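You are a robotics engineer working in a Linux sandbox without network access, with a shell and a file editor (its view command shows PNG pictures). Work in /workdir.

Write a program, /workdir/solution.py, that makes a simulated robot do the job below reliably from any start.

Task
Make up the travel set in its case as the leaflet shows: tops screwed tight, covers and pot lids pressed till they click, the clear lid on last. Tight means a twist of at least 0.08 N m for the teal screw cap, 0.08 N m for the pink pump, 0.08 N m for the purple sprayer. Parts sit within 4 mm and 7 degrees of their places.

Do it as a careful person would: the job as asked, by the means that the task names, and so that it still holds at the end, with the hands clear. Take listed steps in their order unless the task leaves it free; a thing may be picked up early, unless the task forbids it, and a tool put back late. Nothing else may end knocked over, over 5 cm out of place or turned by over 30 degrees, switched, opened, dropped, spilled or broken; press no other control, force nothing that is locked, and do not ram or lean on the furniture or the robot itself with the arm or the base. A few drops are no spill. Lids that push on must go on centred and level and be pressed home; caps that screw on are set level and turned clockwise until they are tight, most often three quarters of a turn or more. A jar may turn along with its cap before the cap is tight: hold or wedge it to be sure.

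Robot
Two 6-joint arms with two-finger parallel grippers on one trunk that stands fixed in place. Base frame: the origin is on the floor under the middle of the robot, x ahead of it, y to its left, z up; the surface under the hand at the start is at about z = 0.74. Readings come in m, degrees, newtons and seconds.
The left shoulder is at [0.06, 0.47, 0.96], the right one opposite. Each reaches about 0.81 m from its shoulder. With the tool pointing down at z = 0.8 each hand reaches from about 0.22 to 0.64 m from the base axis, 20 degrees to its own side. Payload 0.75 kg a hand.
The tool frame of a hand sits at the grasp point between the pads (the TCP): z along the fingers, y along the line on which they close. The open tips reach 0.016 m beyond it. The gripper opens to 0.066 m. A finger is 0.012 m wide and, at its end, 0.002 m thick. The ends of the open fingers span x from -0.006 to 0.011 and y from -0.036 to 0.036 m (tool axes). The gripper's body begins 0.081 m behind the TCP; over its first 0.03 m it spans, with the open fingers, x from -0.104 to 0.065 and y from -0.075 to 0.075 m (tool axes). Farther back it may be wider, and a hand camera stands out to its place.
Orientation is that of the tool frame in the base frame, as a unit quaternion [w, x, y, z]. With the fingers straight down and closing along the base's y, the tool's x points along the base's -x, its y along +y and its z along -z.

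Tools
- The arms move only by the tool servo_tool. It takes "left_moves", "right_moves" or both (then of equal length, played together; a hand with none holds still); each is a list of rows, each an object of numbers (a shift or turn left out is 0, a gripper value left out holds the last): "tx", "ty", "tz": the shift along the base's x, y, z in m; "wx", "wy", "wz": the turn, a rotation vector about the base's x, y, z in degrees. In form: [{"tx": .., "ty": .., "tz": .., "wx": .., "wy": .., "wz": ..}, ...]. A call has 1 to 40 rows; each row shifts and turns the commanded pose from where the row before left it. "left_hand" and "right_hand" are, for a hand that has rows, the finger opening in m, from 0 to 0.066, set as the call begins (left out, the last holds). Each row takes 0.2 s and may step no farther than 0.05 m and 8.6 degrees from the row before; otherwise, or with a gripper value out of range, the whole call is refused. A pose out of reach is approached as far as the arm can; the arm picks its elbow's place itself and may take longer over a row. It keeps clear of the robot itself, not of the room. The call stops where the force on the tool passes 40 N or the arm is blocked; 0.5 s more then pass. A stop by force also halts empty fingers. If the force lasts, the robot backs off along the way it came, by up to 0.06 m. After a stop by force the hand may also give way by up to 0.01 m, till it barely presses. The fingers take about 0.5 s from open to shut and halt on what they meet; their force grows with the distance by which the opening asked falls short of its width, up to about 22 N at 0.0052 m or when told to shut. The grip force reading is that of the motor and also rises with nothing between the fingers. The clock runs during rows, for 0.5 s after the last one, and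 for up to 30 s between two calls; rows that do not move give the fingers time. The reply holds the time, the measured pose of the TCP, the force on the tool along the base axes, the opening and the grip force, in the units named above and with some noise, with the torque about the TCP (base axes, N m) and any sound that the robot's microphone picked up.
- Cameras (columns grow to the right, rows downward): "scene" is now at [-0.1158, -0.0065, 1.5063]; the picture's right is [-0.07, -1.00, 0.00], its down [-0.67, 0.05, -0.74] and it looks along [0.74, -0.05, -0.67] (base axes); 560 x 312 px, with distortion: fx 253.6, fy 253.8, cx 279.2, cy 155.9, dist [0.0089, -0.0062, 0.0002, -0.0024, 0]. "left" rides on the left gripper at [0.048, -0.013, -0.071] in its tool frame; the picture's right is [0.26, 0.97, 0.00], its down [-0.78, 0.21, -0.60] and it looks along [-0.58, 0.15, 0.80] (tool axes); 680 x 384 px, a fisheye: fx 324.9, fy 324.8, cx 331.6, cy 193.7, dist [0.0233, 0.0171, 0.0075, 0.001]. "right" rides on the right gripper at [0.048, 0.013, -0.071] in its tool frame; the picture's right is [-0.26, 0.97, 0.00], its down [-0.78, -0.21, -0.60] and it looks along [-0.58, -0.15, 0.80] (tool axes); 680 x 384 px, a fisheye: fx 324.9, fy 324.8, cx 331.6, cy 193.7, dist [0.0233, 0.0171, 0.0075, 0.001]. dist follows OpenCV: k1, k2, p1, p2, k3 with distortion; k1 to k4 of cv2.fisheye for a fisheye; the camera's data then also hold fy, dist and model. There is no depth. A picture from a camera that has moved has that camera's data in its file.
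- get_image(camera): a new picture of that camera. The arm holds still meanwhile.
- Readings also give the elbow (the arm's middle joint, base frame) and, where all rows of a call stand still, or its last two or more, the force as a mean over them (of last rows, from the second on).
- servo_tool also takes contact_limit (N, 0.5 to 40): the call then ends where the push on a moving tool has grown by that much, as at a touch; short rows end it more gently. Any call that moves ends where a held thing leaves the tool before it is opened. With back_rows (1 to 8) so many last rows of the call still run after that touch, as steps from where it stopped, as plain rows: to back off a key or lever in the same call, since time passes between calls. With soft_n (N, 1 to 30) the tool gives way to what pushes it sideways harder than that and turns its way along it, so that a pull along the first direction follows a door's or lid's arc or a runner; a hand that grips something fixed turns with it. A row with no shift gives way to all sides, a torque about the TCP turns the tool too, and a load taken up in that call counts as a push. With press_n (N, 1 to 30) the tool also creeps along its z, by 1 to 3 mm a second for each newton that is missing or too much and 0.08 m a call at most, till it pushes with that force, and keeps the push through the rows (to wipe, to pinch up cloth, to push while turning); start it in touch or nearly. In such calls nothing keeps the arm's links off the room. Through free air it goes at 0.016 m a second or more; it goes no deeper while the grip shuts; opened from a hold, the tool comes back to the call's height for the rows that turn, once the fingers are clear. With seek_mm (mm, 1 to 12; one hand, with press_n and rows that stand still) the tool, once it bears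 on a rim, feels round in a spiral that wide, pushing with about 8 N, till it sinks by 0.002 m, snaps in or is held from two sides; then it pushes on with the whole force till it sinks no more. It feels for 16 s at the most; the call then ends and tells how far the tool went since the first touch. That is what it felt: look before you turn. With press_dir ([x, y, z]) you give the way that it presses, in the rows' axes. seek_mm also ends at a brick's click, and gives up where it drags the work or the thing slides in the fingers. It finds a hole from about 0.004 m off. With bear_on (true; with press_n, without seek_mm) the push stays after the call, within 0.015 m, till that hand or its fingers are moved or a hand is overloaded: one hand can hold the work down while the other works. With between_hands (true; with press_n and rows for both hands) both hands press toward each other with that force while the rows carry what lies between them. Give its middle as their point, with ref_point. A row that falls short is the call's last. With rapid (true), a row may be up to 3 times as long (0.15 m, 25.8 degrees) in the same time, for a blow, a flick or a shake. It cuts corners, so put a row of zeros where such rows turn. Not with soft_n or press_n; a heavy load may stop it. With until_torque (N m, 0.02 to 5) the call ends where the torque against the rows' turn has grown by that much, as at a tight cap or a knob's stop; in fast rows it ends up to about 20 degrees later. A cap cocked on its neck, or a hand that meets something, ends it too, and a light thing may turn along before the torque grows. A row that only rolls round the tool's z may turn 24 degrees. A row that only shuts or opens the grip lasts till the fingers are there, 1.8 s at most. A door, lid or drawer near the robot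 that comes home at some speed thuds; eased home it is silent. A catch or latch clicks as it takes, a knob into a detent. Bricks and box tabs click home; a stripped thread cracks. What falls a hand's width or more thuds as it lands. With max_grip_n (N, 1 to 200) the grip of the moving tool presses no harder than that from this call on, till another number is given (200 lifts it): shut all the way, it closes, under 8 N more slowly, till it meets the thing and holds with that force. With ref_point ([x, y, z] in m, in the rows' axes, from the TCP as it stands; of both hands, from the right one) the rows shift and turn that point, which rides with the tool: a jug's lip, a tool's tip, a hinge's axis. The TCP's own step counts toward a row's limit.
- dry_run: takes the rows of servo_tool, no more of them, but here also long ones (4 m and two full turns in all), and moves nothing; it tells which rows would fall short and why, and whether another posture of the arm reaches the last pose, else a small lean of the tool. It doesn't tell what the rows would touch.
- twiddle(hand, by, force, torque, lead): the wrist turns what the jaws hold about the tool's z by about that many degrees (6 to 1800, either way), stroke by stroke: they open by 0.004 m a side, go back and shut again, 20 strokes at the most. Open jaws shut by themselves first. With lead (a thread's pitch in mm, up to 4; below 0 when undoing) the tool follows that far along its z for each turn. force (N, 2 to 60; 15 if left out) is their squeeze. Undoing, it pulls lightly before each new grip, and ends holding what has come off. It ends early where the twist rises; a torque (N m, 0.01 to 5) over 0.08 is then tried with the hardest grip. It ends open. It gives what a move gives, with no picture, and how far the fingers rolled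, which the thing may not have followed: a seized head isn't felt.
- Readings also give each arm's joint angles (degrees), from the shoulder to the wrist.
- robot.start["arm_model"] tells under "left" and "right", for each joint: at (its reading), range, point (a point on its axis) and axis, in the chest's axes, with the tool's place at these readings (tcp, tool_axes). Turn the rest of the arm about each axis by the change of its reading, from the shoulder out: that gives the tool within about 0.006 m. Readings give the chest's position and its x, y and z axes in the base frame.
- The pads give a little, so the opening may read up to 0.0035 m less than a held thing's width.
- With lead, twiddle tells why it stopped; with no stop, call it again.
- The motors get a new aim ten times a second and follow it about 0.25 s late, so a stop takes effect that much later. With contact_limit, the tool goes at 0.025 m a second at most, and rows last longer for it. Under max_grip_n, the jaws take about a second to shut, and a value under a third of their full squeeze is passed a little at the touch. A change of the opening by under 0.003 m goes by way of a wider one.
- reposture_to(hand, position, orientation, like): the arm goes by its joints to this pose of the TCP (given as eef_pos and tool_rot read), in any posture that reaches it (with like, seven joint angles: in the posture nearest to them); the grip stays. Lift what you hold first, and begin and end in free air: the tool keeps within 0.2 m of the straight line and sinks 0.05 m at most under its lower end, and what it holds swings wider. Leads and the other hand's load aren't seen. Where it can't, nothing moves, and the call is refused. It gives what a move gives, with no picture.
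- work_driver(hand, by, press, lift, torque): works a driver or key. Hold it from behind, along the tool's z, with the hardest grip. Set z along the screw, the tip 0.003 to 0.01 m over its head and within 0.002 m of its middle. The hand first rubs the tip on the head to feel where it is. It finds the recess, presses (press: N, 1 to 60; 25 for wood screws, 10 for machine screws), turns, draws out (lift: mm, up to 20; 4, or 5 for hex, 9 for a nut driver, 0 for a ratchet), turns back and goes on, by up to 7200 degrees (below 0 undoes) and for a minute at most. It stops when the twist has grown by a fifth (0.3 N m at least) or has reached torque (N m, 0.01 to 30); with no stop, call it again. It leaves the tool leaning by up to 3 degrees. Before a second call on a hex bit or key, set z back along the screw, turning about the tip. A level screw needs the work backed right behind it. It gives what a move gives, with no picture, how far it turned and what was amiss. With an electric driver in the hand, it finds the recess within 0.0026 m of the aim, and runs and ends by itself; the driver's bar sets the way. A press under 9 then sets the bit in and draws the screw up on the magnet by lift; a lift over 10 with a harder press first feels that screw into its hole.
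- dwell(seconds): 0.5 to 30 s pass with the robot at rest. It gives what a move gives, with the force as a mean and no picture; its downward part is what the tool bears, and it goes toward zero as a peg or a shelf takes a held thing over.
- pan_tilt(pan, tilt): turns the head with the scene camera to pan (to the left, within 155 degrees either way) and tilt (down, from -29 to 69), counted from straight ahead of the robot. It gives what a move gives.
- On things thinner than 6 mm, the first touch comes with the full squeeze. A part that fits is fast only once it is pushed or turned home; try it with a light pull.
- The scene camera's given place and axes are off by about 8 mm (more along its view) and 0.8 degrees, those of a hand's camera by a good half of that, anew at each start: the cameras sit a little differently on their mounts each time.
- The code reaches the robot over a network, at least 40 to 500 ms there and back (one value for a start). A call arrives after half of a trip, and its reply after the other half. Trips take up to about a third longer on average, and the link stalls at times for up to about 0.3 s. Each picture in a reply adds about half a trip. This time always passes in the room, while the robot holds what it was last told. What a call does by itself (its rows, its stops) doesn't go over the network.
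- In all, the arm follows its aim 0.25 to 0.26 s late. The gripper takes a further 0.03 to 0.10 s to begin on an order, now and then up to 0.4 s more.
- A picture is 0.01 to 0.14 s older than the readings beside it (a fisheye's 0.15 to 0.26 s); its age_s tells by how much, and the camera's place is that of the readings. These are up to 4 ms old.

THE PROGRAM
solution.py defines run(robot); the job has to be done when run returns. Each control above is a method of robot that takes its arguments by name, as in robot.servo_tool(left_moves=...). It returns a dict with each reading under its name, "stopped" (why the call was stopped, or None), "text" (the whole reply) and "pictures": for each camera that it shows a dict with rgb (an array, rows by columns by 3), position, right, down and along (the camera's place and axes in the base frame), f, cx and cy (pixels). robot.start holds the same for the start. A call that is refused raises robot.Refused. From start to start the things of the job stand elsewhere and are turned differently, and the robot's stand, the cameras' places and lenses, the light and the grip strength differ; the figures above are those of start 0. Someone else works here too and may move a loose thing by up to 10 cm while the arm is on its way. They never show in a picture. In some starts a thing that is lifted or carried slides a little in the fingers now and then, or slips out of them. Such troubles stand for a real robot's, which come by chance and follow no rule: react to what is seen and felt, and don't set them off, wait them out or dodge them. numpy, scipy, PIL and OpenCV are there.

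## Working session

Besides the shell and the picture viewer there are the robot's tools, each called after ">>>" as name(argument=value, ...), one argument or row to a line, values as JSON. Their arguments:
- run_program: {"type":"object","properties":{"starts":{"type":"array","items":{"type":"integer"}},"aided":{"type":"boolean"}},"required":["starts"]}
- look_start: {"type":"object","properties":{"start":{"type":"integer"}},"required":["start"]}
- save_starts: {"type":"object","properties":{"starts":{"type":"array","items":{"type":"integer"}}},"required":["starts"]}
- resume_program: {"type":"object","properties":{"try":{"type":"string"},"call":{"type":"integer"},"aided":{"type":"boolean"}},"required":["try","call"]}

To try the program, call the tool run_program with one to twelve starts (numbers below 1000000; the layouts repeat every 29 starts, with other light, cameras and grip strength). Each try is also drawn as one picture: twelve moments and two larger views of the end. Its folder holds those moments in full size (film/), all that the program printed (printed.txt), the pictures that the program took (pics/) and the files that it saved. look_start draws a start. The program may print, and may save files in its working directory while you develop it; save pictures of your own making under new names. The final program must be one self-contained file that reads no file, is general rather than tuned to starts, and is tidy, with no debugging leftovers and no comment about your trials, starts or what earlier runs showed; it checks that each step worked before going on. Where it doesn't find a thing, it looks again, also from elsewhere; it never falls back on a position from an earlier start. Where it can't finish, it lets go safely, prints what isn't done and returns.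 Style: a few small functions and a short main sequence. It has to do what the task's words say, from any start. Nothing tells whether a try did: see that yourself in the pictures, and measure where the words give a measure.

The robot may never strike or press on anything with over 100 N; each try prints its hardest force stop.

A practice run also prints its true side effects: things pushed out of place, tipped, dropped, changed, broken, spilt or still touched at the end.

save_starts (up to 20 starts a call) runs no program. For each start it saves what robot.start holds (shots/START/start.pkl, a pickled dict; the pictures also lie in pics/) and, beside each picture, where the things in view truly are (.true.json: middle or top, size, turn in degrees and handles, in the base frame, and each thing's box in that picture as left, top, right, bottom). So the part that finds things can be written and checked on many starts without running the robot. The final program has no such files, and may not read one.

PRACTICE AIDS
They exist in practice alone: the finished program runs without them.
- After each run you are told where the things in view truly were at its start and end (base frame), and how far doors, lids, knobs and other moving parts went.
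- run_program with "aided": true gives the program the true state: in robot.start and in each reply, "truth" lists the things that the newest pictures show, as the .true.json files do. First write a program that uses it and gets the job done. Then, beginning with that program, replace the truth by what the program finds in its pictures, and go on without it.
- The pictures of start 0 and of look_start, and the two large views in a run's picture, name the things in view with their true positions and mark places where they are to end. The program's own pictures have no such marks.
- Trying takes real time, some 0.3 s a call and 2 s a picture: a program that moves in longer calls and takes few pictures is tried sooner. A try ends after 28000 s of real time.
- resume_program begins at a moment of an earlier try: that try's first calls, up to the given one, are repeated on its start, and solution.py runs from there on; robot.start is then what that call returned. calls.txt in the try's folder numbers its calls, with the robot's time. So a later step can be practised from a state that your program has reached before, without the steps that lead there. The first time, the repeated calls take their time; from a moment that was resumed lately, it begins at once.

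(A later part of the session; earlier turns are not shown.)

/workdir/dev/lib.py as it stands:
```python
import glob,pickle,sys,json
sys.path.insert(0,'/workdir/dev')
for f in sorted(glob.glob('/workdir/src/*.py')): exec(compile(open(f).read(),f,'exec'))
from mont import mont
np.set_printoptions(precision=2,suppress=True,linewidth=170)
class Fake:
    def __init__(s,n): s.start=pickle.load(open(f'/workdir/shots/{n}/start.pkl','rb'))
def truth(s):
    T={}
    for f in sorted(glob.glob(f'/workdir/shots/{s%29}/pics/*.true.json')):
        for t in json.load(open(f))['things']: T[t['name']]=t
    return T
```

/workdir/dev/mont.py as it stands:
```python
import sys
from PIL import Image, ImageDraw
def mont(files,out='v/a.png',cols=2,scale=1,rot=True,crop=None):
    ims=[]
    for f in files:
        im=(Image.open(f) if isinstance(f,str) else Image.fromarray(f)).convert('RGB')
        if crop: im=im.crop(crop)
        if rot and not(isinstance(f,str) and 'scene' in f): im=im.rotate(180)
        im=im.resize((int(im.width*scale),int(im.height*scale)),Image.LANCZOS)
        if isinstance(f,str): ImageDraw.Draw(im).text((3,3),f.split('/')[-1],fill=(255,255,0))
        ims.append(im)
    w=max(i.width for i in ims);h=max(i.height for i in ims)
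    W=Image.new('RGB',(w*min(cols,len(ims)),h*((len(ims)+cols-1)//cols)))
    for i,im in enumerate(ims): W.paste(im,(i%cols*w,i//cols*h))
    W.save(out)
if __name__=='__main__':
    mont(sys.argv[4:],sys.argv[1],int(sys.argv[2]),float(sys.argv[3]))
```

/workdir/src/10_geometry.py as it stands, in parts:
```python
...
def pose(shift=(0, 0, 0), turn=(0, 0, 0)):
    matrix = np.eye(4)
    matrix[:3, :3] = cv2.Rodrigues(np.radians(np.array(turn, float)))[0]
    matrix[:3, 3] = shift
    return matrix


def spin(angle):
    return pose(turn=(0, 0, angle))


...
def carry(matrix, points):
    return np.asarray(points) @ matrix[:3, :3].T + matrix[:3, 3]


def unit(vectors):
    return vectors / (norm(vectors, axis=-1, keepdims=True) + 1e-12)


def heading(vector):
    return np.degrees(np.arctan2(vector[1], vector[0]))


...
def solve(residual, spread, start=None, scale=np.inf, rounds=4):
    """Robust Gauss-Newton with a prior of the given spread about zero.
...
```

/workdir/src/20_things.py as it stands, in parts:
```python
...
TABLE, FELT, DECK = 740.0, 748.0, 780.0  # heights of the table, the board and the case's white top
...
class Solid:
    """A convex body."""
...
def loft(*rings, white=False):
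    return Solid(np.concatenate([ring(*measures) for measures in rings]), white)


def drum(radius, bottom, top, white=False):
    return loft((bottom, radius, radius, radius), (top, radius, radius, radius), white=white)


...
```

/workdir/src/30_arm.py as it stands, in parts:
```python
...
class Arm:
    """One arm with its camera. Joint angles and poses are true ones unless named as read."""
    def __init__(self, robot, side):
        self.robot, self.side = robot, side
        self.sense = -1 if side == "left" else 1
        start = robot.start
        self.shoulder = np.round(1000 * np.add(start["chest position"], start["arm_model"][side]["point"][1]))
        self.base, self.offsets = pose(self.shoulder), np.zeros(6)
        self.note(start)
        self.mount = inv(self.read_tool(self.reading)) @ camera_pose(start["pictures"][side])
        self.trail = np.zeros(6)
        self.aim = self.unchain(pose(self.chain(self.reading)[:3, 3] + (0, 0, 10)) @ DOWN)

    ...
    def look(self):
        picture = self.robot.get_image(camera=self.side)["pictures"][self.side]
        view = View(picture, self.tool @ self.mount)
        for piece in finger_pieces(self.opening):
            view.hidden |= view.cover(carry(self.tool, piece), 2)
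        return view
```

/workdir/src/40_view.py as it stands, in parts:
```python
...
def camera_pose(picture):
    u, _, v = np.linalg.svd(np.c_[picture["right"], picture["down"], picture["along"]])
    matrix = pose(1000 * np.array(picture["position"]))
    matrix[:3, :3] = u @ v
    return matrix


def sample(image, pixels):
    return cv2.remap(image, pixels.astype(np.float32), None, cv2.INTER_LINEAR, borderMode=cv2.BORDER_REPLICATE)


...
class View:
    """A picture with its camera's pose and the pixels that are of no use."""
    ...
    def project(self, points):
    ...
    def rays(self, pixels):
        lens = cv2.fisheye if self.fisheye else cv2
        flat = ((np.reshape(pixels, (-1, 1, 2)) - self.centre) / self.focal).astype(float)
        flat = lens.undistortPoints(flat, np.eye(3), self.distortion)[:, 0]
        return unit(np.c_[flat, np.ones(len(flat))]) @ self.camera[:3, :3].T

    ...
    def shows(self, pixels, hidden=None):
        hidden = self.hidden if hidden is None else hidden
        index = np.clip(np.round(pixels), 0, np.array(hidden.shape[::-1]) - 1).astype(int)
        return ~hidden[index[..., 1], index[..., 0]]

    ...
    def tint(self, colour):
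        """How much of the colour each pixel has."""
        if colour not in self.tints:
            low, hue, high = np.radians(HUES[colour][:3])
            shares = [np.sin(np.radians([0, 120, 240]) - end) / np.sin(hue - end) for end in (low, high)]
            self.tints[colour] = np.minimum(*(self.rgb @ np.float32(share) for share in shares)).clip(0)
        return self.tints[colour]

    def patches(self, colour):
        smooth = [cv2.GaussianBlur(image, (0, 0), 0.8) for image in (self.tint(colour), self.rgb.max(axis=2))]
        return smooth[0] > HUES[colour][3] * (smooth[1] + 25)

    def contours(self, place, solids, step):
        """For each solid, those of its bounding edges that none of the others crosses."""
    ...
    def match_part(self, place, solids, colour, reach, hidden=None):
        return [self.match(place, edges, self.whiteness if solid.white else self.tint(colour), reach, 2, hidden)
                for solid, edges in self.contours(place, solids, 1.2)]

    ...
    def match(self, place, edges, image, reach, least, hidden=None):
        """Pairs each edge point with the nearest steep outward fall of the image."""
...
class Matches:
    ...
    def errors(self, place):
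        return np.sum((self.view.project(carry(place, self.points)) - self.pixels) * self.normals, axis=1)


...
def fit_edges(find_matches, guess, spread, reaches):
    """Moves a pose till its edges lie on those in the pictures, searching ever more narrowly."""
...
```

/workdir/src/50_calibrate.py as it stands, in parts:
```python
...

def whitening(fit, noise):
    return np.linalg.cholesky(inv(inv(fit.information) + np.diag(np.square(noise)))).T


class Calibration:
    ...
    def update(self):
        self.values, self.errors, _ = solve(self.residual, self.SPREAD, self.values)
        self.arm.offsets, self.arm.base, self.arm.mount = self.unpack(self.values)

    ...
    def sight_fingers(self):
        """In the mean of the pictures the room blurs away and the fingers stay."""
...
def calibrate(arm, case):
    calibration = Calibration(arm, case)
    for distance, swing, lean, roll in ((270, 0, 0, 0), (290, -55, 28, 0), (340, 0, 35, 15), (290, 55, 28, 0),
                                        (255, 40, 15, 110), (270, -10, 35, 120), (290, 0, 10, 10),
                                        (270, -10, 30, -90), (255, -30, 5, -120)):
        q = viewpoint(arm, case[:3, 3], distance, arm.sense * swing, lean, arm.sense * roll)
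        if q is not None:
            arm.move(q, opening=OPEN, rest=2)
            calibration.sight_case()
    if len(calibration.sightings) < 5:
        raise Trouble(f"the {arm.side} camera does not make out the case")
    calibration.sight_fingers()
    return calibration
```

View /workdir/v/a.png

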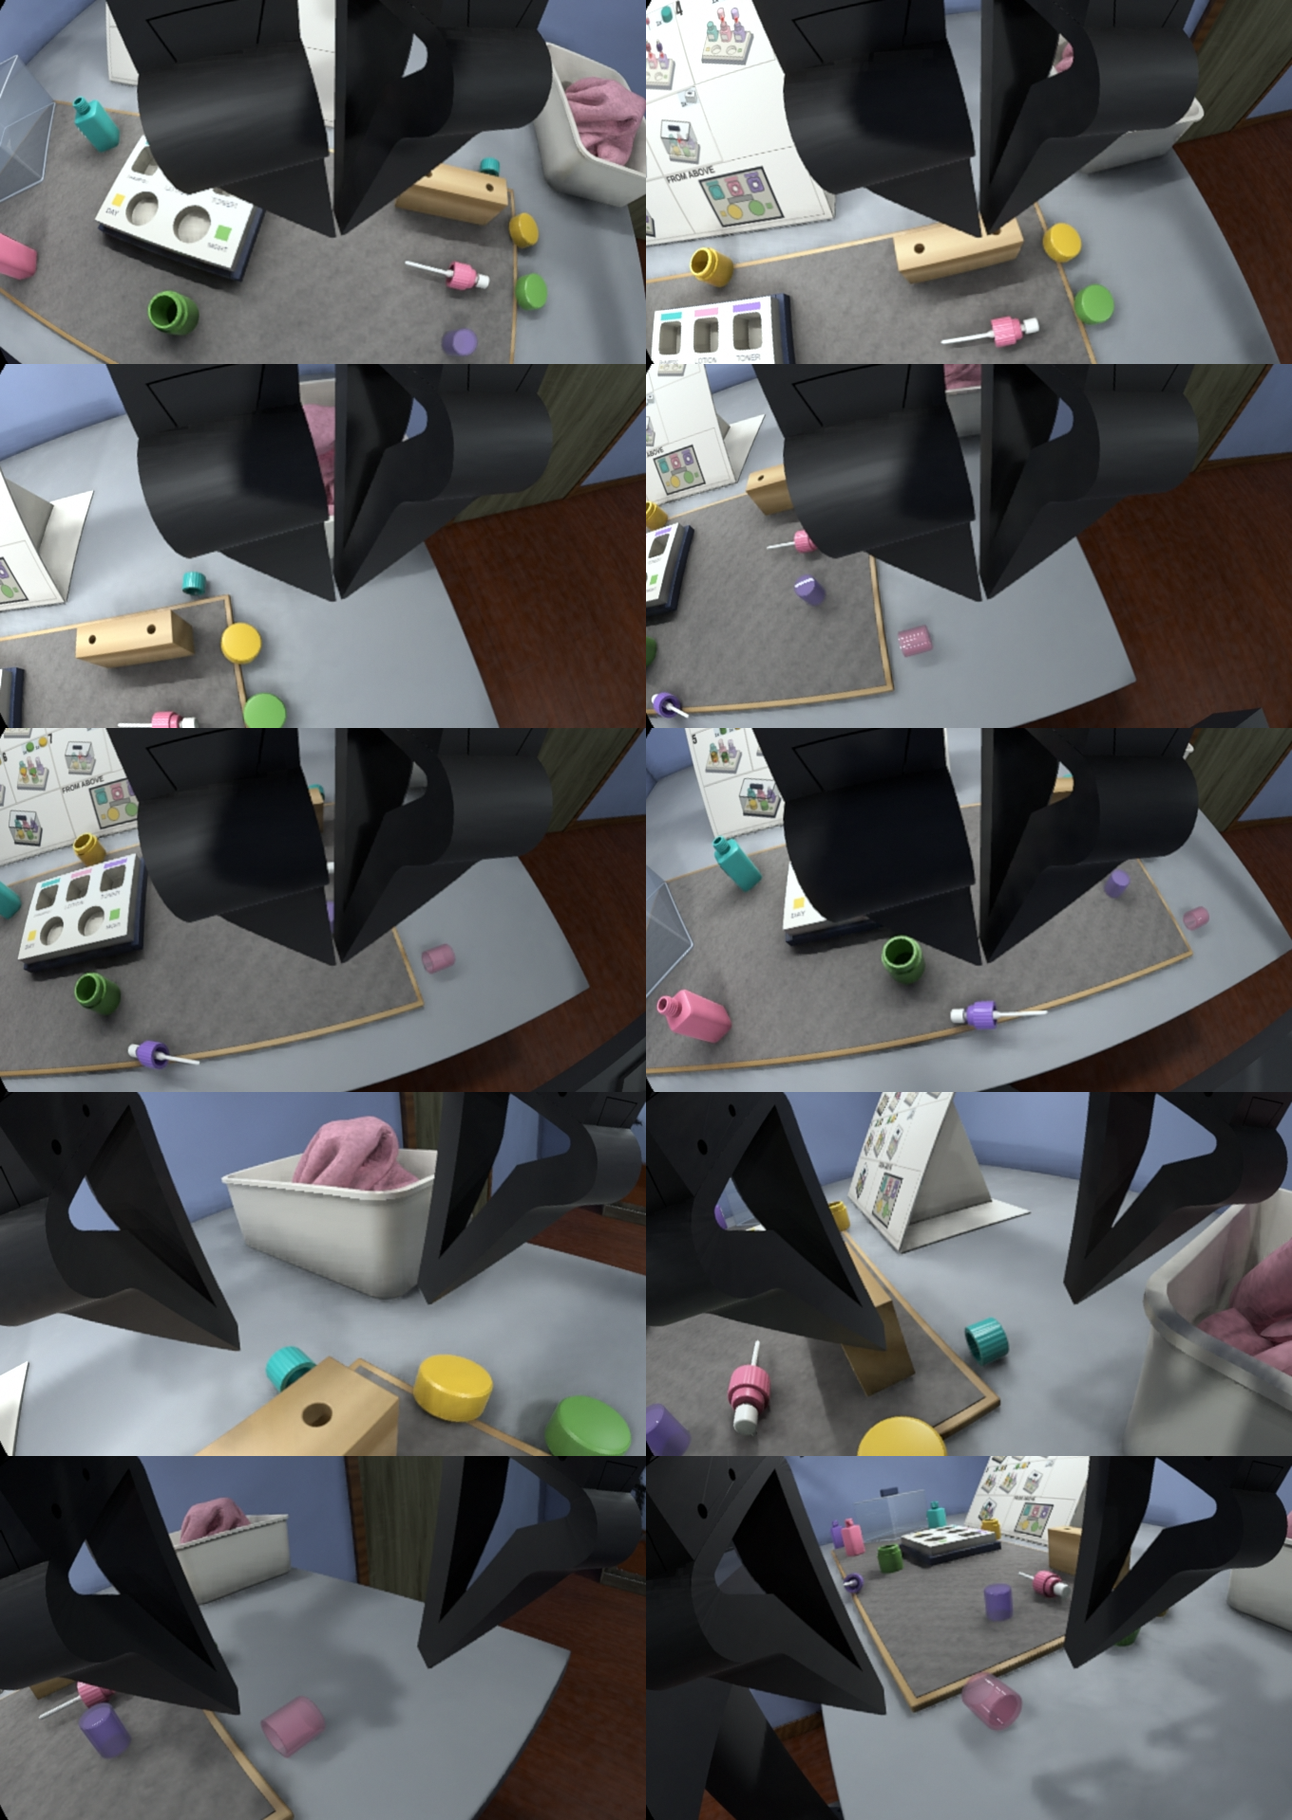

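>>> run_program(
  starts=[0,1,6,8,9,13,14,16,21,25],
  aided=true,
)

```text
start 0: the program ran to its end; ended at 123 s after 70 calls; force stops 0; side effects: none; picture: runs/023_start0/film.png
truly, at the start (base frame, m): teal travel bottle middle [0.463, 0.438, 0.79], turned -80.0 degrees; pink travel bottle middle [0.629, 0.371, 0.79], turned 167.0 degrees; purple travel bottle middle [0.366, 0.158, 0.79], turned 123.0 degrees; yellow travel pot middle [0.434, 0.204, 0.768], turned 174.0 degrees; green travel pot middle [0.432, 0.115, 0.768], turned 75.0 degrees; clear case lid middle [0.586, 0.262, 0.816], turned -177.0 degrees; teal screw cap middle [0.45, -0.252, 0.757], turned 24.0 degrees; pink pump middle [0.424, -0.205, 0.76], turned 66.0 degrees; purple sprayer middle [0.419, -0.029, 0.76], turned 45.0 degrees; pink pump cover middle [0.518, -0.069, 0.762], turned -24.0 degrees; purple sprayer cover middle [0.376, -0.214, 0.762], turned 103.0 degrees; yellow pot lid middle [0.513, -0.252, 0.756], turned -134.0 degrees; green pot lid middle [0.646, -0.121, 0.756], turned -42.0 degrees; brown felt board middle [0.505, 0.068, 0.771], turned -90.0 degrees; travel case middle [0.545, 0.068, 0.764], turned -90.0 degrees
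truly, at the end (base frame, m): teal travel bottle middle [0.463, 0.438, 0.79], turned -80.0 degrees; pink travel bottle middle [0.629, 0.371, 0.79], turned 167.0 degrees; purple travel bottle middle [0.366, 0.158, 0.79], turned 123.0 degrees; yellow travel pot middle [0.434, 0.204, 0.768], turned 174.0 degrees; green travel pot middle [0.432, 0.115, 0.768], turned 75.0 degrees; clear case lid middle [0.586, 0.262, 0.816], turned -177.0 degrees; teal screw cap middle [0.45, -0.252, 0.757], turned 24.0 degrees; pink pump middle [0.424, -0.205, 0.76], turned 66.0 degrees; purple sprayer middle [0.419, -0.029, 0.76], turned 45.0 degrees; pink pump cover middle [0.518, -0.069, 0.762], turned -24.0 degrees; purple sprayer cover middle [0.376, -0.214, 0.762], turned 103.0 degrees; yellow pot lid middle [0.513, -0.252, 0.756], turned -134.0 degrees; green pot lid middle [0.646, -0.121, 0.756], turned -42.0 degrees

start 1: the program ran to its end; ended at 115 s after 72 calls; force stops 0; side effects: none; picture: runs/023_start1/film.png
truly, at the start (base frame, m): teal travel bottle middle [0.312, 0.193, 0.79], turned -43.0 degrees; pink travel bottle middle [0.332, 0.396, 0.79], turned -73.0 degrees; purple travel bottle middle [0.694, 0.281, 0.757], turned 7.0 degrees; yellow travel pot middle [0.378, -0.203, 0.768], turned 96.0 degrees; green travel pot middle [0.327, 0.273, 0.768], turned -18.0 degrees; clear case lid middle [0.447, 0.435, 0.814], turned -101.0 degrees; teal screw cap middle [0.318, 0.126, 0.757], turned 96.0 degrees; pink pump middle [0.653, -0.12, 0.752], turned 36.0 degrees; purple sprayer middle [0.642, -0.22, 0.758], turned -155.0 degrees; pink pump cover middle [0.597, -0.294, 0.762], turned -152.0 degrees; purple sprayer cover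 middle [0.438, -0.109, 0.762], turned -176.0 degrees; yellow pot lid middle [0.344, 0.03, 0.756], turned 173.0 degrees; green pot lid middle [0.455, -0.378, 0.752], turned -100.0 degrees; travel case middle [0.495, 0.018, 0.764], turned -90.0 degrees; brown felt board middle [0.455, 0.018, 0.771], turned -90.0 degrees
truly, at the end (base frame, m): teal travel bottle middle [0.312, 0.193, 0.79], turned -43.0 degrees; pink travel bottle middle [0.332, 0.396, 0.79], turned -73.0 degrees; purple travel bottle middle [0.694, 0.281, 0.757], turned 7.0 degrees; yellow travel pot middle [0.378, -0.203, 0.768], turned 96.0 degrees; green travel pot middle [0.327, 0.273, 0.768], turned -18.0 degrees; clear case lid middle [0.447, 0.435, 0.814], turned -101.0 degrees; teal screw cap middle [0.318, 0.126, 0.757], turned 96.0 degrees; pink pump middle [0.653, -0.12, 0.752], turned 36.0 degrees; purple sprayer middle [0.642, -0.22, 0.758], turned -155.0 degrees; purple sprayer cover middle [0.438, -0.109, 0.762], turned -176.0 degrees; yellow pot lid middle [0.344, 0.03, 0.756], turned 173.0 degrees; green pot lid middle [0.455, -0.378, 0.752], turned -100.0 degrees

start 6: the program ran to its end; ended at 113 s after 72 calls; force stops 0; side effects: none; picture: runs/023_start6/film.png
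truly, at the start (base frame, m): teal travel bottle middle [0.31, 0.252, 0.79], turned 29.0 degrees; pink travel bottle middle [0.355, 0.521, 0.757], turned 18.0 degrees; purple travel bottle middle [0.308, 0.18, 0.79], turned -39.0 degrees; yellow travel pot middle [0.313, -0.071, 0.768], turned -142.0 degrees; green travel pot middle [0.412, 0.254, 0.768], turned -165.0 degrees; clear case lid middle [0.536, 0.415, 0.816], turned 65.0 degrees; pink pump middle [0.481, -0.357, 0.753], turned -144.0 degrees; purple sprayer middle [0.615, 0.067, 0.758], turned -3.0 degrees; pink pump cover middle [0.464, -0.085, 0.762], turned 81.0 degrees; purple sprayer cover middle [0.35, -0.333, 0.754], turned 111.0 degrees; yellow pot lid middle [0.556, -0.308, 0.756], turned -176.0 degrees; green pot lid middle [0.6, -0.116, 0.756], turned 109.0 degrees; travel case middle [0.495, 0.068, 0.764], turned -90.0 degrees; brown felt board middle [0.455, 0.068, 0.771], turned -90.0 degrees
truly, at the end (base frame, m): teal travel bottle middle [0.31, 0.252, 0.79], turned 29.0 degrees; pink travel bottle middle [0.355, 0.521, 0.757], turned 18.0 degrees; purple travel bottle middle [0.308, 0.18, 0.79], turned -39.0 degrees; yellow travel pot middle [0.313, -0.071, 0.768], turned -142.0 degrees; green travel pot middle [0.412, 0.254, 0.768], turned -165.0 degrees; clear case lid middle [0.536, 0.415, 0.816], turned 65.0 degrees; pink pump middle [0.481, -0.357, 0.753], turned -144.0 degrees; purple sprayer middle [0.615, 0.067, 0.758], turned -3.0 degrees; pink pump cover middle [0.464, -0.085, 0.762], turned 81.0 degrees; purple sprayer cover middle [0.35, -0.333, 0.754], turned 111.0 degrees; yellow pot lid middle [0.556, -0.308, 0.756], turned -176.0 degrees; green pot lid middle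 [0.6, -0.116, 0.756], turned 109.0 degrees

start 8: the program ran to its end; ended at 147 s after 78 calls; force stops 0; side effects: none; picture: runs/023_start8/film.png
truly, at the start (base frame, m): teal travel bottle middle [0.408, 0.312, 0.79], turned 11.0 degrees; pink travel bottle middle [0.363, 0.03, 0.79], turned 101.0 degrees; purple travel bottle middle [0.5, 0.454, 0.757], turned -102.0 degrees; yellow travel pot middle [0.594, 0.148, 0.768], turned -91.0 degrees; green travel pot middle [0.311, -0.101, 0.768], turned 1.0 degrees; clear case lid middle [0.525, 0.273, 0.816], turned -90.0 degrees; teal screw cap middle [0.507, -0.193, 0.757], turned 161.0 degrees; pink pump middle [0.635, -0.034, 0.753], turned -160.0 degrees; purple sprayer middle [0.388, -0.167, 0.76], turned 29.0 degrees; pink pump cover middle [0.275, -0.012, 0.753], turned -87.0 degrees; purple sprayer cover middle [0.332, -0.308, 0.762], turned -48.0 degrees; yellow pot lid middle [0.505, -0.264, 0.756], turned -131.0 degrees; green pot lid middle [0.614, -0.183, 0.755], turned -76.0 degrees; brown felt board middle [0.455, 0.018, 0.771], turned -90.0 degrees; travel case middle [0.495, 0.018, 0.764], turned -90.0 degrees
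truly, at the end (base frame, m): teal travel bottle middle [0.408, 0.312, 0.79], turned 11.0 degrees; pink travel bottle middle [0.363, 0.03, 0.79], turned 101.0 degrees; purple travel bottle middle [0.5, 0.454, 0.757], turned -102.0 degrees; yellow travel pot middle [0.594, 0.148, 0.768], turned -91.0 degrees; green travel pot middle [0.311, -0.101, 0.768], turned 1.0 degrees; clear case lid middle [0.525, 0.273, 0.816], turned -90.0 degrees; teal screw cap middle [0.507, -0.193, 0.757], turned 161.0 degrees; pink pump middle [0.635, -0.034, 0.753], turned -160.0 degrees; purple sprayer middle [0.388, -0.167, 0.76], turned 29.0 degrees; pink pump cover middle [0.275, -0.012, 0.753], turned -87.0 degrees; purple sprayer cover middle [0.332, -0.308, 0.762], turned -48.0 degrees; yellow pot lid middle [0.505, -0.264, 0.756], turned -131.0 degrees; green pot lid middle [0.614, -0.183, 0.755], turned -76.0 degrees

start 9: the program ran to its end; ended at 120 s after 76 calls; force stops 0; side effects: none; picture: runs/023_start9/film.png
truly, at the start (base frame, m): teal travel bottle middle [0.347, 0.284, 0.79], turned 19.0 degrees; pink travel bottle middle [0.308, 0.474, 0.79], turned 58.0 degrees; purple travel bottle middle [0.308, 0.536, 0.782], turned 2.0 degrees; yellow travel pot middle [0.332, 0.165, 0.768], turned 95.0 degrees; green travel pot middle [0.316, 0.016, 0.768], turned 175.0 degrees; clear case lid middle [0.515, 0.456, 0.816], turned 63.0 degrees; teal screw cap middle [0.431, -0.122, 0.757], turned 17.0 degrees; purple sprayer middle [0.471, -0.184, 0.76], turned 165.0 degrees; pink pump cover middle [0.504, -0.286, 0.753], turned 5.0 degrees; purple sprayer cover middle [0.446, -0.001, 0.762], turned -177.0 degrees; yellow pot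 lid middle [0.588, -0.056, 0.756], turned -9.0 degrees; green pot lid middle [0.58, -0.252, 0.756], turned 154.0 degrees; brown felt board middle [0.455, 0.118, 0.771], turned -90.0 degrees; travel case middle [0.495, 0.118, 0.764], turned -90.0 degrees
truly, at the end (base frame, m): teal travel bottle middle [0.347, 0.284, 0.79], turned 19.0 degrees; pink travel bottle middle [0.308, 0.474, 0.79], turned 58.0 degrees; purple travel bottle middle [0.308, 0.536, 0.782], turned 2.0 degrees; yellow travel pot middle [0.332, 0.165, 0.768], turned 95.0 degrees; green travel pot middle [0.316, 0.016, 0.768], turned 175.0 degrees; clear case lid middle [0.515, 0.456, 0.816], turned 63.0 degrees; teal screw cap middle [0.431, -0.122, 0.757], turned 17.0 degrees; purple sprayer middle [0.471, -0.184, 0.76], turned 165.0 degrees; pink pump cover middle [0.504, -0.286, 0.753], turned 5.0 degrees; purple sprayer cover middle [0.446, -0.001, 0.762], turned -177.0 degrees; yellow pot lid middle [0.588, -0.056, 0.756], turned -9.0 degrees; green pot lid middle [0.58, -0.252, 0.756], turned 154.0 degrees

start 13: the program ran to its end; ended at 122 s after 78 calls; force stops 0; side effects: none; picture: runs/023_start13/film.png
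truly, at the start (base frame, m): teal travel bottle middle [0.438, 0.265, 0.79], turned 176.0 degrees; pink travel bottle middle [0.318, 0.446, 0.757], turned -11.0 degrees; purple travel bottle middle [0.321, 0.153, 0.79], turned -61.0 degrees; yellow travel pot middle [0.29, 0.278, 0.766], turned -70.0 degrees; green travel pot middle [0.41, 0.211, 0.768], turned 93.0 degrees; clear case lid middle [0.517, 0.396, 0.816], turned 5.0 degrees; teal screw cap middle [0.315, -0.05, 0.757], turned -60.0 degrees; pink pump middle [0.367, 0.048, 0.76], turned 127.0 degrees; purple sprayer middle [0.519, -0.312, 0.76], turned 149.0 degrees; pink pump cover middle [0.314, -0.31, 0.762], turned -133.0 degrees; purple sprayer cover middle [0.488, -0.388, 0.753], turned -171.0 degrees; yellow pot lid middle [0.441, -0.375, 0.753], turned 105.0 degrees; green pot lid middle [0.358, -0.12, 0.756], turned 54.0 degrees; brown felt board middle [0.455, 0.018, 0.771], turned -90.0 degrees; travel case middle [0.495, 0.018, 0.764], turned -90.0 degrees
truly, at the end (base frame, m): teal travel bottle middle [0.438, 0.265, 0.79], turned 176.0 degrees; pink travel bottle middle [0.318, 0.446, 0.757], turned -11.0 degrees; purple travel bottle middle [0.321, 0.153, 0.79], turned -61.0 degrees; yellow travel pot middle [0.29, 0.278, 0.766], turned -70.0 degrees; green travel pot middle [0.41, 0.211, 0.768], turned 93.0 degrees; clear case lid middle [0.517, 0.396, 0.816], turned 5.0 degrees; teal screw cap middle [0.315, -0.05, 0.757], turned -60.0 degrees; pink pump middle [0.367, 0.048, 0.76], turned 127.0 degrees; purple sprayer middle [0.519, -0.312, 0.76], turned 149.0 degrees; pink pump cover middle [0.314, -0.31, 0.762], turned -133.0 degrees; purple sprayer cover middle [0.488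, -0.388, 0.753], turned -171.0 degrees; yellow pot lid middle [0.441, -0.375, 0.753], turned 105.0 degrees; green pot lid middle [0.358, -0.12, 0.756], turned 54.0 degrees

start 14: the program ran to its end; ended at 142 s after 78 calls; force stops 0; side effects: none; picture: runs/023_start14/film.png
truly, at the start (base frame, m): teal travel bottle middle [0.417, 0.15, 0.79], turned -33.0 degrees; pink travel bottle middle [0.361, 0.248, 0.79], turned -5.0 degrees; purple travel bottle middle [0.338, 0.466, 0.763], turned -175.0 degrees; yellow travel pot middle [0.399, 0.306, 0.768], turned 61.0 degrees; green travel pot middle [0.335, -0.08, 0.768], turned 104.0 degrees; clear case lid middle [0.541, 0.245, 0.816], turned 82.0 degrees; teal screw cap middle [0.281, -0.303, 0.753], turned -98.0 degrees; pink pump middle [0.584, -0.155, 0.76], turned -157.0 degrees; purple sprayer middle [0.501, -0.129, 0.76], turned -49.0 degrees; pink pump cover middle [0.314, -0.238, 0.762], turned -148.0 degrees; purple sprayer cover middle [0.309, -0.142, 0.762], turned -92.0 degrees; yellow pot lid middle [0.446, -0.189, 0.756], turned 12.0 degrees; green pot lid middle [0.547, -0.37, 0.754], turned -46.0 degrees; travel case middle [0.495, 0.018, 0.764], turned -90.0 degrees; brown felt board middle [0.455, 0.018, 0.771], turned -90.0 degrees
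truly, at the end (base frame, m): teal travel bottle middle [0.417, 0.15, 0.79], turned -33.0 degrees; pink travel bottle middle [0.361, 0.248, 0.79], turned -5.0 degrees; purple travel bottle middle [0.338, 0.466, 0.763], turned -175.0 degrees; yellow travel pot middle [0.399, 0.306, 0.768], turned 61.0 degrees; green travel pot middle [0.335, -0.08, 0.768], turned 104.0 degrees; clear case lid middle [0.541, 0.245, 0.816], turned 82.0 degrees; teal screw cap middle [0.281, -0.303, 0.753], turned -98.0 degrees; pink pump middle [0.584, -0.155, 0.76], turned -157.0 degrees; purple sprayer middle [0.501, -0.129, 0.76], turned -49.0 degrees; pink pump cover middle [0.314, -0.238, 0.762], turned -148.0 degrees; purple sprayer cover middle [0.309, -0.142, 0.762], turned -92.0 degrees; yellow pot lid middle [0.446, -0.189, 0.756], turned 12.0 degrees; green pot lid middle [0.547, -0.37, 0.754], turned -46.0 degrees

start 16: the program ran to its end; ended at 130 s after 84 calls; force stops 0; side effects: none; picture: runs/023_start16/film.png
truly, at the start (base frame, m): teal travel bottle middle [0.378, 0.388, 0.79], turned -93.0 degrees; pink travel bottle middle [0.31, 0.313, 0.79], turned -148.0 degrees; purple travel bottle middle [0.291, 0.535, 0.757], turned 71.0 degrees; yellow travel pot middle [0.402, 0.46, 0.765], turned -163.0 degrees; green travel pot middle [0.275, -0.024, 0.768], turned 44.0 degrees; clear case lid middle [0.475, 0.323, 0.816], turned -90.0 degrees; teal screw cap middle [0.552, 0.005, 0.757], turned 77.0 degrees; pink pump middle [0.472, -0.142, 0.76], turned 123.0 degrees; purple sprayer middle [0.565, -0.062, 0.753], turned 59.0 degrees; pink pump cover middle [0.515, -0.337, 0.753], turned -178.0 degrees; purple sprayer cover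 middle [0.585, -0.198, 0.753], turned 90.0 degrees; yellow pot lid middle [0.331, -0.191, 0.756], turned 175.0 degrees; green pot lid middle [0.347, -0.273, 0.756], turned -171.0 degrees; brown felt board middle [0.405, 0.068, 0.771], turned -90.0 degrees; travel case middle [0.445, 0.068, 0.764], turned -90.0 degrees; travel set leaflet middle [0.717, 0.136, 0.873], turned -91.0 degrees
truly, at the end (base frame, m): teal travel bottle middle [0.378, 0.388, 0.79], turned -93.0 degrees; pink travel bottle middle [0.31, 0.313, 0.79], turned -148.0 degrees; purple travel bottle middle [0.291, 0.535, 0.757], turned 71.0 degrees; yellow travel pot middle [0.402, 0.46, 0.765], turned -163.0 degrees; green travel pot middle [0.275, -0.024, 0.768], turned 44.0 degrees; clear case lid middle [0.475, 0.323, 0.816], turned -90.0 degrees; teal screw cap middle [0.552, 0.005, 0.757], turned 77.0 degrees; pink pump middle [0.472, -0.142, 0.76], turned 123.0 degrees; purple sprayer middle [0.565, -0.062, 0.753], turned 59.0 degrees; pink pump cover middle [0.515, -0.337, 0.753], turned -178.0 degrees; purple sprayer cover middle [0.585, -0.198, 0.753], turned 90.0 degrees; yellow pot lid middle [0.331, -0.191, 0.756], turned 175.0 degrees; green pot lid middle [0.347, -0.273, 0.756], turned -171.0 degrees

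start 21: the program ran to its end; ended at 127 s after 74 calls; force stops 0; side effects: none; picture: runs/023_start21/film.png
truly, at the start (base frame, m): teal travel bottle middle [0.422, 0.321, 0.79], turned 79.0 degrees; pink travel bottle middle [0.424, 0.501, 0.79], turned 12.0 degrees; purple travel bottle middle [0.342, 0.605, 0.782], turned 80.0 degrees; yellow travel pot middle [0.363, 0.395, 0.768], turned -70.0 degrees; green travel pot middle [0.579, -0.006, 0.768], turned 76.0 degrees; clear case lid middle [0.569, 0.521, 0.814], turned 179.0 degrees; teal screw cap middle [0.31, -0.174, 0.757], turned -150.0 degrees; pink pump middle [0.396, -0.099, 0.76], turned -175.0 degrees; purple sprayer middle [0.383, 0.067, 0.76], turned -129.0 degrees; pink pump cover middle [0.28, 0.161, 0.753], turned -88.0 degrees; purple sprayer cover middle [0.486, -0.164, 0.762], turned -143.0 degrees; yellow pot lid middle [0.555, -0.222, 0.753], turned -87.0 degrees; green pot lid middle [0.518, -0.048, 0.756], turned 17.0 degrees; brown felt board middle [0.455, 0.168, 0.771], turned -90.0 degrees; travel case middle [0.495, 0.168, 0.764], turned -90.0 degrees
truly, at the end (base frame, m): teal travel bottle middle [0.422, 0.321, 0.79], turned 79.0 degrees; pink travel bottle middle [0.424, 0.501, 0.79], turned 12.0 degrees; purple travel bottle middle [0.342, 0.605, 0.782], turned 80.0 degrees; yellow travel pot middle [0.363, 0.395, 0.768], turned -70.0 degrees; green travel pot middle [0.579, -0.006, 0.768], turned 76.0 degrees; clear case lid middle [0.569, 0.521, 0.814], turned 179.0 degrees; teal screw cap middle [0.31, -0.174, 0.757], turned -150.0 degrees; pink pump middle [0.396, -0.099, 0.76], turned -175.0 degrees; purple sprayer middle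 [0.383, 0.067, 0.76], turned -129.0 degrees; pink pump cover middle [0.28, 0.161, 0.753], turned -88.0 degrees; purple sprayer cover middle [0.486, -0.164, 0.762], turned -143.0 degrees; yellow pot lid middle [0.555, -0.222, 0.753], turned -87.0 degrees; green pot lid middle [0.518, -0.048, 0.756], turned 17.0 degrees

start 25: the program ran to its end; ended at 116 s after 72 calls; force stops 0; side effects: none; picture: runs/023_start25/film.png
truly, at the start (base frame, m): teal travel bottle middle [0.561, 0.144, 0.79], turned -82.0 degrees; pink travel bottle middle [0.459, 0.251, 0.79], turned -107.0 degrees; purple travel bottle middle [0.342, 0.44, 0.757], turned 18.0 degrees; yellow travel pot middle [0.651, 0.139, 0.768], turned -94.0 degrees; green travel pot middle [0.352, 0.034, 0.768], turned -171.0 degrees; clear case lid middle [0.653, 0.332, 0.816], turned 168.0 degrees; teal screw cap middle [0.496, -0.32, 0.757], turned -77.0 degrees; pink pump middle [0.574, -0.407, 0.758], turned 69.0 degrees; purple sprayer middle [0.398, -0.041, 0.76], turned -147.0 degrees; pink pump cover middle [0.546, -0.113, 0.762], turned -107.0 degrees; purple sprayer cover middle [0.369, -0.36, 0.762], turned 38.0 degrees; yellow pot lid middle [0.531, -0.241, 0.756], turned 125.0 degrees; green pot lid middle [0.463, -0.138, 0.756], turned -72.0 degrees; travel case middle [0.545, 0.018, 0.764], turned -90.0 degrees; brown felt board middle [0.505, 0.018, 0.771], turned -90.0 degrees
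truly, at the end (base frame, m): teal travel bottle middle [0.561, 0.144, 0.79], turned -82.0 degrees; pink travel bottle middle [0.459, 0.251, 0.79], turned -107.0 degrees; purple travel bottle middle [0.342, 0.44, 0.757], turned 18.0 degrees; yellow travel pot middle [0.651, 0.139, 0.768], turned -94.0 degrees; green travel pot middle [0.352, 0.034, 0.768], turned -171.0 degrees; clear case lid middle [0.653, 0.332, 0.816], turned 168.0 degrees; teal screw cap middle [0.496, -0.32, 0.757], turned -77.0 degrees; pink pump middle [0.574, -0.407, 0.758], turned 69.0 degrees; purple sprayer middle [0.398, -0.041, 0.76], turned -147.0 degrees; pink pump cover middle [0.546, -0.113, 0.762], turned -107.0 degrees; purple sprayer cover middle [0.369, -0.36, 0.762], turned 38.0 degrees; yellow pot lid middle [0.531, -0.241, 0.756], turned 125.0 degrees; green pot lid middle [0.463, -0.138, 0.756], turned -72.0 degrees
```

```bash
cd /workdir; cat runs/023*/log.txt | awk '{print $1,$2,$NF}' | tr '\n' ';'; ls runs/023*/data.pkl | wc -l
```

```text
left 9 0.401018020095932;right 8 0.6971057622128809;left 9 0.3867902131128096;right 9 0.5644161156079109;left 9 0.4294375705813488;right 9 0.4722804633086826;left 9 0.5059314694398994;right 9 0.6935015437150138;left 9 0.5912281990289074;right 9 0.6551683759473426;left 9 0.5900701081562485;right 7 0.9964766013819275;left 9 0.41749438570103425;right 9 0.7099487845885399;left 9 0.501407044335364;right 9 0.8590295088610876;left 9 0.5039263213771175;right 9 0.7757748776530987;left 9 0.4883692199090879;right 8 0.7611237827229322;10
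```

```bash
cd /workdir && mkdir -p data && for d in runs/022_start18 runs/023_start*; do cp $d/data.pkl data/${d##*start}.pkl; done; cat >> dev/lib.py <<'E'
DS=sorted(int(f.split('/')[-1][:-4]) for f in glob.glob('/workdir/data/*.pkl'))
def load(s):
    D,case,cal,st=pickle.load(open(f'/workdir/data/{s}.pkl','rb'));R=Fake.__new__(Fake);R.start=st
    A={h:Arm(R,h) for h in('left','right')};V=[];T={}
    for h,a in A.items():
        a.offsets,a.base,a.mount=cal[h]
        def mk(d):
            a.reading,a.opening=d['reading'],d['w'];R.get_image=lambda camera:dict(pictures={h:d['pic']});v=a.look();v.tag=d['tag'];v.side=h;return v
        a.balance=1;a.balance=colour_balance([mk(d) for d in D if d['side']==h and d['tag']=='cal'],case)
        V+=[mk(d) for d in D if d['side']==h]
    for d in D:T.update({t['name']:t for t in d['truth']})
    W=case@inv(pose(np.r_[np.array(T['travel case']['centre'][:2])*1000,780]))
    for t in T.values():t['c']=carry(W,np.array(t['centre'])*1000)
    p=D[0]['pic'];return V,case,T,View(p,camera_pose(p)),A
def crop(v,P,r=40,size=200,pts=None):
    c=v.project(P);h=r*v.focal[0]/norm(P-v.camera[:3,3]);k=size/(2*h)
    M=np.array([[-k,0,size/2+k*c[0]],[0,-k,size/2+k*c[1]]]);im=cv2.warpAffine(v.rgb.clip(0,255).astype(np.uint8),M,(size,size),flags=cv2.INTER_CUBIC)
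    if pts is not None:
        for q in v.project(pts)@M[:,:2].T+M[:,2]:cv2.circle(im,tuple(np.round(q*16).astype(int)),9,(255,255,0),-1,cv2.LINE_AA,4)
    return im
E
python - <<'E'
s=open('/workdir/src/50_calibrate.py').read()
s=s.replace('''def whitening(''','''def colour_balance(views, case):
    """Gains that give the felt in front of the case its known colour."""
    felt = carry(case, np.mgrid[-180:-90:10, -200:200:10, FELT - DECK:FELT - DECK + 1].reshape(3, -1).T)
    colours = np.concatenate([sample(view.rgb, view.project(felt)[None])[0, view.shows(view.project(felt))] for view in views])
    return np.array([1.03, 1, 0.94]) / np.median((colours + 1) / (colours[:, 1:2] + 1), axis=0)


def whitening(''')
s=s.replace("    calibration.sight_fingers()\n","    calibration.sight_fingers()\n    arm.balance = colour_balance(calibration.views, case)\n")
open('/workdir/src/50_calibrate.py','w').write(s)
s=open('/workdir/src/30_arm.py').read()
s=s.replace("self.base, self.offsets = pose(self.shoulder), np.zeros(6)","self.base, self.offsets, self.balance = pose(self.shoulder), np.zeros(6), 1")
s=s.replace("View(picture, self.tool @ self.mount)","View(picture, self.tool @ self.mount, self.balance)")
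open('/workdir/src/30_arm.py','w').write(s)
E
cat > dev/b1.py <<'E'
exec(open('dev/lib.py').read())
ims=[]
for s in DS:
    V,case,T,sc,A=load(s);print(s,A['left'].balance,A['right'].balance,[(n[:8],t['tilt'],t['foot_top_z'][0]) for n,t in T.items() if t.get('tilt',0)>1 and 'leaf' not in n])
    for v in V:
        if 'cover' in v.tag or 'cap' in v.tag:
            t=T[v.tag];ims.append(crop(v,t['c'],28,170,np.array([t['c']+spin(t['yaw']-90)[:3,0]*22])))
mont(ims,'v/a.png',8,1,False)
E
python dev/b1.py
```

```text
0 [0.96 1.   1.02] [0.99 1.   0.99] [('pink pum', 88, 0.745), ('purple s', 88, 0.745)]
1 [0.98 1.   1.  ] [0.97 1.   1.01] [('purple t', 90, 0.74), ('clear ca', 3, 0.74), ('pink pum', 89, 0.734), ('purple s', 105, 0.731), ('green po', 13, 0.739)]
6 [0.91 1.   1.05] [0.93 1.   1.04] [('pink tra', 90, 0.74), ('pink pum', 90, 0.738), ('purple s', 105, 0.731), ('teal scr', 28, 0.738)]
8 [0.99 1.   1.01] [0.95 1.   1.03] [('purple t', 90, 0.74), ('pink pum', 90, 0.735), ('purple s', 88, 0.745), ('pink pum', 90, 0.736), ('green po', 23, 0.738)]
9 [1.02 1.   0.95] [1.   1.   0.97] [('purple s', 88, 0.745), ('pink pum', 90, 0.738), ('pink pum', 88, 0.745)]
13 [1.   1.   0.96] [1.   1.   0.99] [('pink tra', 90, 0.74), ('yellow t', 25, 0.737), ('pink pum', 88, 0.745), ('purple s', 88, 0.745), ('purple s', 90, 0.738), ('yellow p', 15, 0.739)]
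14 [1.05 1.   0.97] [1.01 1.   1.  ] [('purple t', 90, 0.738), ('teal scr', 90, 0.738), ('pink pum', 88, 0.745), ('purple s', 88, 0.745), ('green po', 18, 0.737)]
16 [1.   1.   0.98] [1.   1.   0.96] [('purple t', 90, 0.74), ('yellow t', 21, 0.738), ('pink pum', 88, 0.745), ('purple s', 90, 0.735), ('pink pum', 90, 0.738), ('purple s', 89, 0.734)]
18 [0.98 1.   0.99] [1.03 1.   0.95] [('teal scr', 89, 0.735), ('pink pum', 88, 0.745), ('purple s', 105, 0.739), ('pink pum', 89, 0.734), ('yellow p', 20, 0.738), ('green po', 14, 0.738)]
21 [0.99 1.   1.  ] [0.99 1.   1.01] [('clear ca', 4, 0.74), ('pink pum', 88, 0.745), ('purple s', 88, 0.745), ('pink pum', 89, 0.734), ('yellow p', 17, 0.74)]
25 [0.97 1.   1.  ] [1.02 1.   0.96] [('purple t', 90, 0.74), ('pink pum', 105, 0.731), ('purple s', 88, 0.745)]
```

View /workdir/v/a.png

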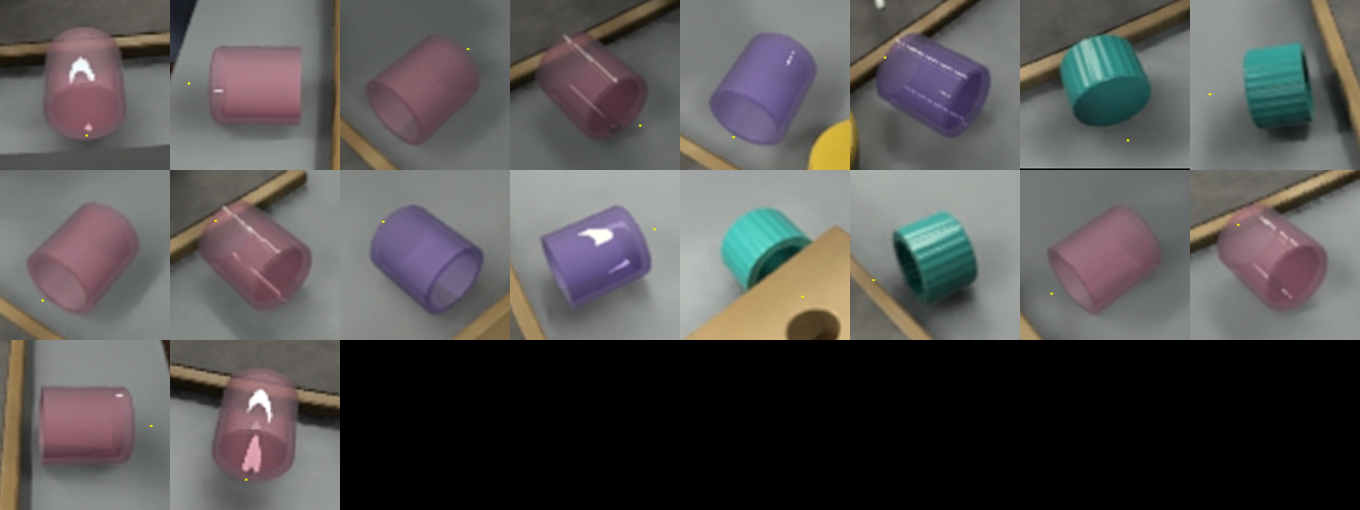

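```bash
cd /workdir && cat > dev/b2.py <<'E'
exec(open('dev/lib.py').read())
def rods(hx,hy,z,r,short=6):
    out=[]
    for k,(a,b) in enumerate(((hx,hy),(hy,hx))*2):
        out.append(Solid(carry(spin(90*k)@pose((a,0,z),(90,0,0)),drum(r,short-b,b-short).points[::3]),True))
    return out
def model(p):
    L,W,R,z0,z1,ch,hx,hy,zt,bx,by,zb,r=p
    return [loft((z0,L-ch,W-ch,R-ch*.7),(z0+ch*1.5,L,W,R),(z1-ch*1.5,L,W,R),(z1,L-ch,W-ch,R-ch*.7))]+rods(hx,hy,zt,r)+rods(bx,by,zb,r)
p=np.array([34,6,3,118,136,1.5,88.5,61.5,117,88.5,61.5,1.5,1.2])
S=[]
for s in DS:
    V,case,T,sc,A=load(s);t=T['clear case lid']
    if t['tilt']>1:continue
    P=pose(np.r_[t['c'][:2],748],(0,0,t['yaw']));top=carry(P,(0,0,128))
    vs=[v for v in V if v.side=='left' and norm(v.camera[:3,3]-top)<260 and v.shows(v.project(top))];S.append([P,vs])
def M(p,P,vs,r):
    m=model(p);out=[]
    for v in vs:
        v.tints['navy']=(1.0*v.rgb[...,2]-1.45*v.rgb[...,1])*1.5
        out+=v.match_part(P,m,'navy',r)
    return out
for it in range(7):
    for e in S:
        f=fit_edges(lambda P,r:M(p,P,e[1],r),pose(np.r_[e[0][:2,3],748],(0,0,heading(e[0][:,0]))),(3,3,.1,.1,.1,2),(8,5,3));e[0]=f.place
    H=np.eye(len(p))*3;g=np.zeros(len(p))
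    for P,vs in S:
        for v in vs:
            m=model(p);eye=carry(inv(P),v.camera[:3,3]);ms=[model(p+d*.1) for d in np.eye(len(p))]
            for sol,edges in v.contours(P,m,3):
                k=m.index(sol);mt=v.match(P,edges,v.whiteness if sol.white else v.tint('navy'),8 if it<3 else 3,2)
                if len(mt.points)==0:continue
                err=mt.errors(P);dist=norm(mt.points-eye,axis=1)
                n=unit(v.rays(mt.pixels+mt.normals)-v.rays(mt.pixels))@P[:3,:3]
                sup=lambda s_:(n@s_.points.T).max(1)
                J=np.array([(sup(x[k])-sup(sol))/.1 for x in ms]).T*(325/dist)[:,None];w=1/(1+(err/(2 if it<3 else .7))**2)
                H+=J.T@(J*w[:,None]);g+=J.T@(w*err)
    p=p-np.linalg.solve(H,g);print(p,f.share)
ims=[]
for P,vs in S[:3]:
    for v in vs[-3:-1]:
        ims.append(crop(v,carry(P,(0,0,110)),90,440,carry(P,np.concatenate([e[:,0] for s,e in v.contours(P,model(p),4)]))))
mont(ims,'v/a.png',3,1,False)
V,case,T,sc,A=load(18);t=T['teal travel bottle'];P=pose(np.r_[t['c'][:2],748],(0,0,t['yaw']-90))
for v in V:
    d=unit(carry(inv(P),v.camera[:3,3])-(17,0,45))
    if d[0]>.45 and v.shows(v.project(carry(P,(17,0,45)))):
        g=np.mgrid[17.4:18,-18:19:2,0:66:2].reshape(3,19,33).transpose(1,2,0);m=sample(v.patches('teal').astype(np.float32),v.project(carry(P,g)))<.5
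        print(v.tag,'y',g[m[:,18:26].mean(1)>.5,0,1],'z',g[0,m[6:13].mean(0)>.5,2])
E
python dev/b2.py
```

```text
[ 34.35   6.47   3.29 118.74 136.69   0.55  88.41  61.4  116.04  88.34  61.5    3.5    1.18] 0.45433255269320844
[ 34.66   6.69   3.63 118.12 136.9    0.84  88.44  61.43 115.5   88.44  61.45   4.08   1.16] 0.7840879350955248
[ 34.76   6.71   3.69 117.68 136.74   0.96  88.48  61.43 115.25  88.48  61.43   4.08   1.16] 0.8615626638699528
[ 34.78   6.72   3.75 117.48 136.66   1.01  88.49  61.45 115.09  88.47  61.43   4.07   1.17] 0.8738526094938369
[ 34.8    6.72   3.77 117.32 136.56   1.03  88.5   61.46 114.97  88.47  61.43   4.     1.17] 0.8765076035658101
[ 34.8    6.72   3.78 117.18 136.47   1.05  88.51  61.46 114.86  88.47  61.43   3.91   1.18] 0.8785733018620508
[ 34.81   6.72   3.79 117.07 136.38   1.06  88.51  61.46 114.75  88.47  61.43   3.81   1.18] 0.8809648662821186
survey y [-12. -10.  -8.  -6.  -4.  -2.   0.   2.   4.   6.   8.  10.  12.  14.  16.  18.] z [ 0. 34. 36. 38. 40. 42. 44. 46. 48. 50. 52. 54. 56.]
survey y [-18. -16. -14. -12. -10.  -8.  -6.  -4.  -2.   0.   2.   4.   6.   8.  10.  12.] z [ 0.  2.  4.  6.  8. 10. 12. 14. 16. 18. 20. 22. 24. 26. 28. 30. 32. 34. 36. 38. 40. 42. 44. 46. 48. 50. 52. 54. 56.]
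```

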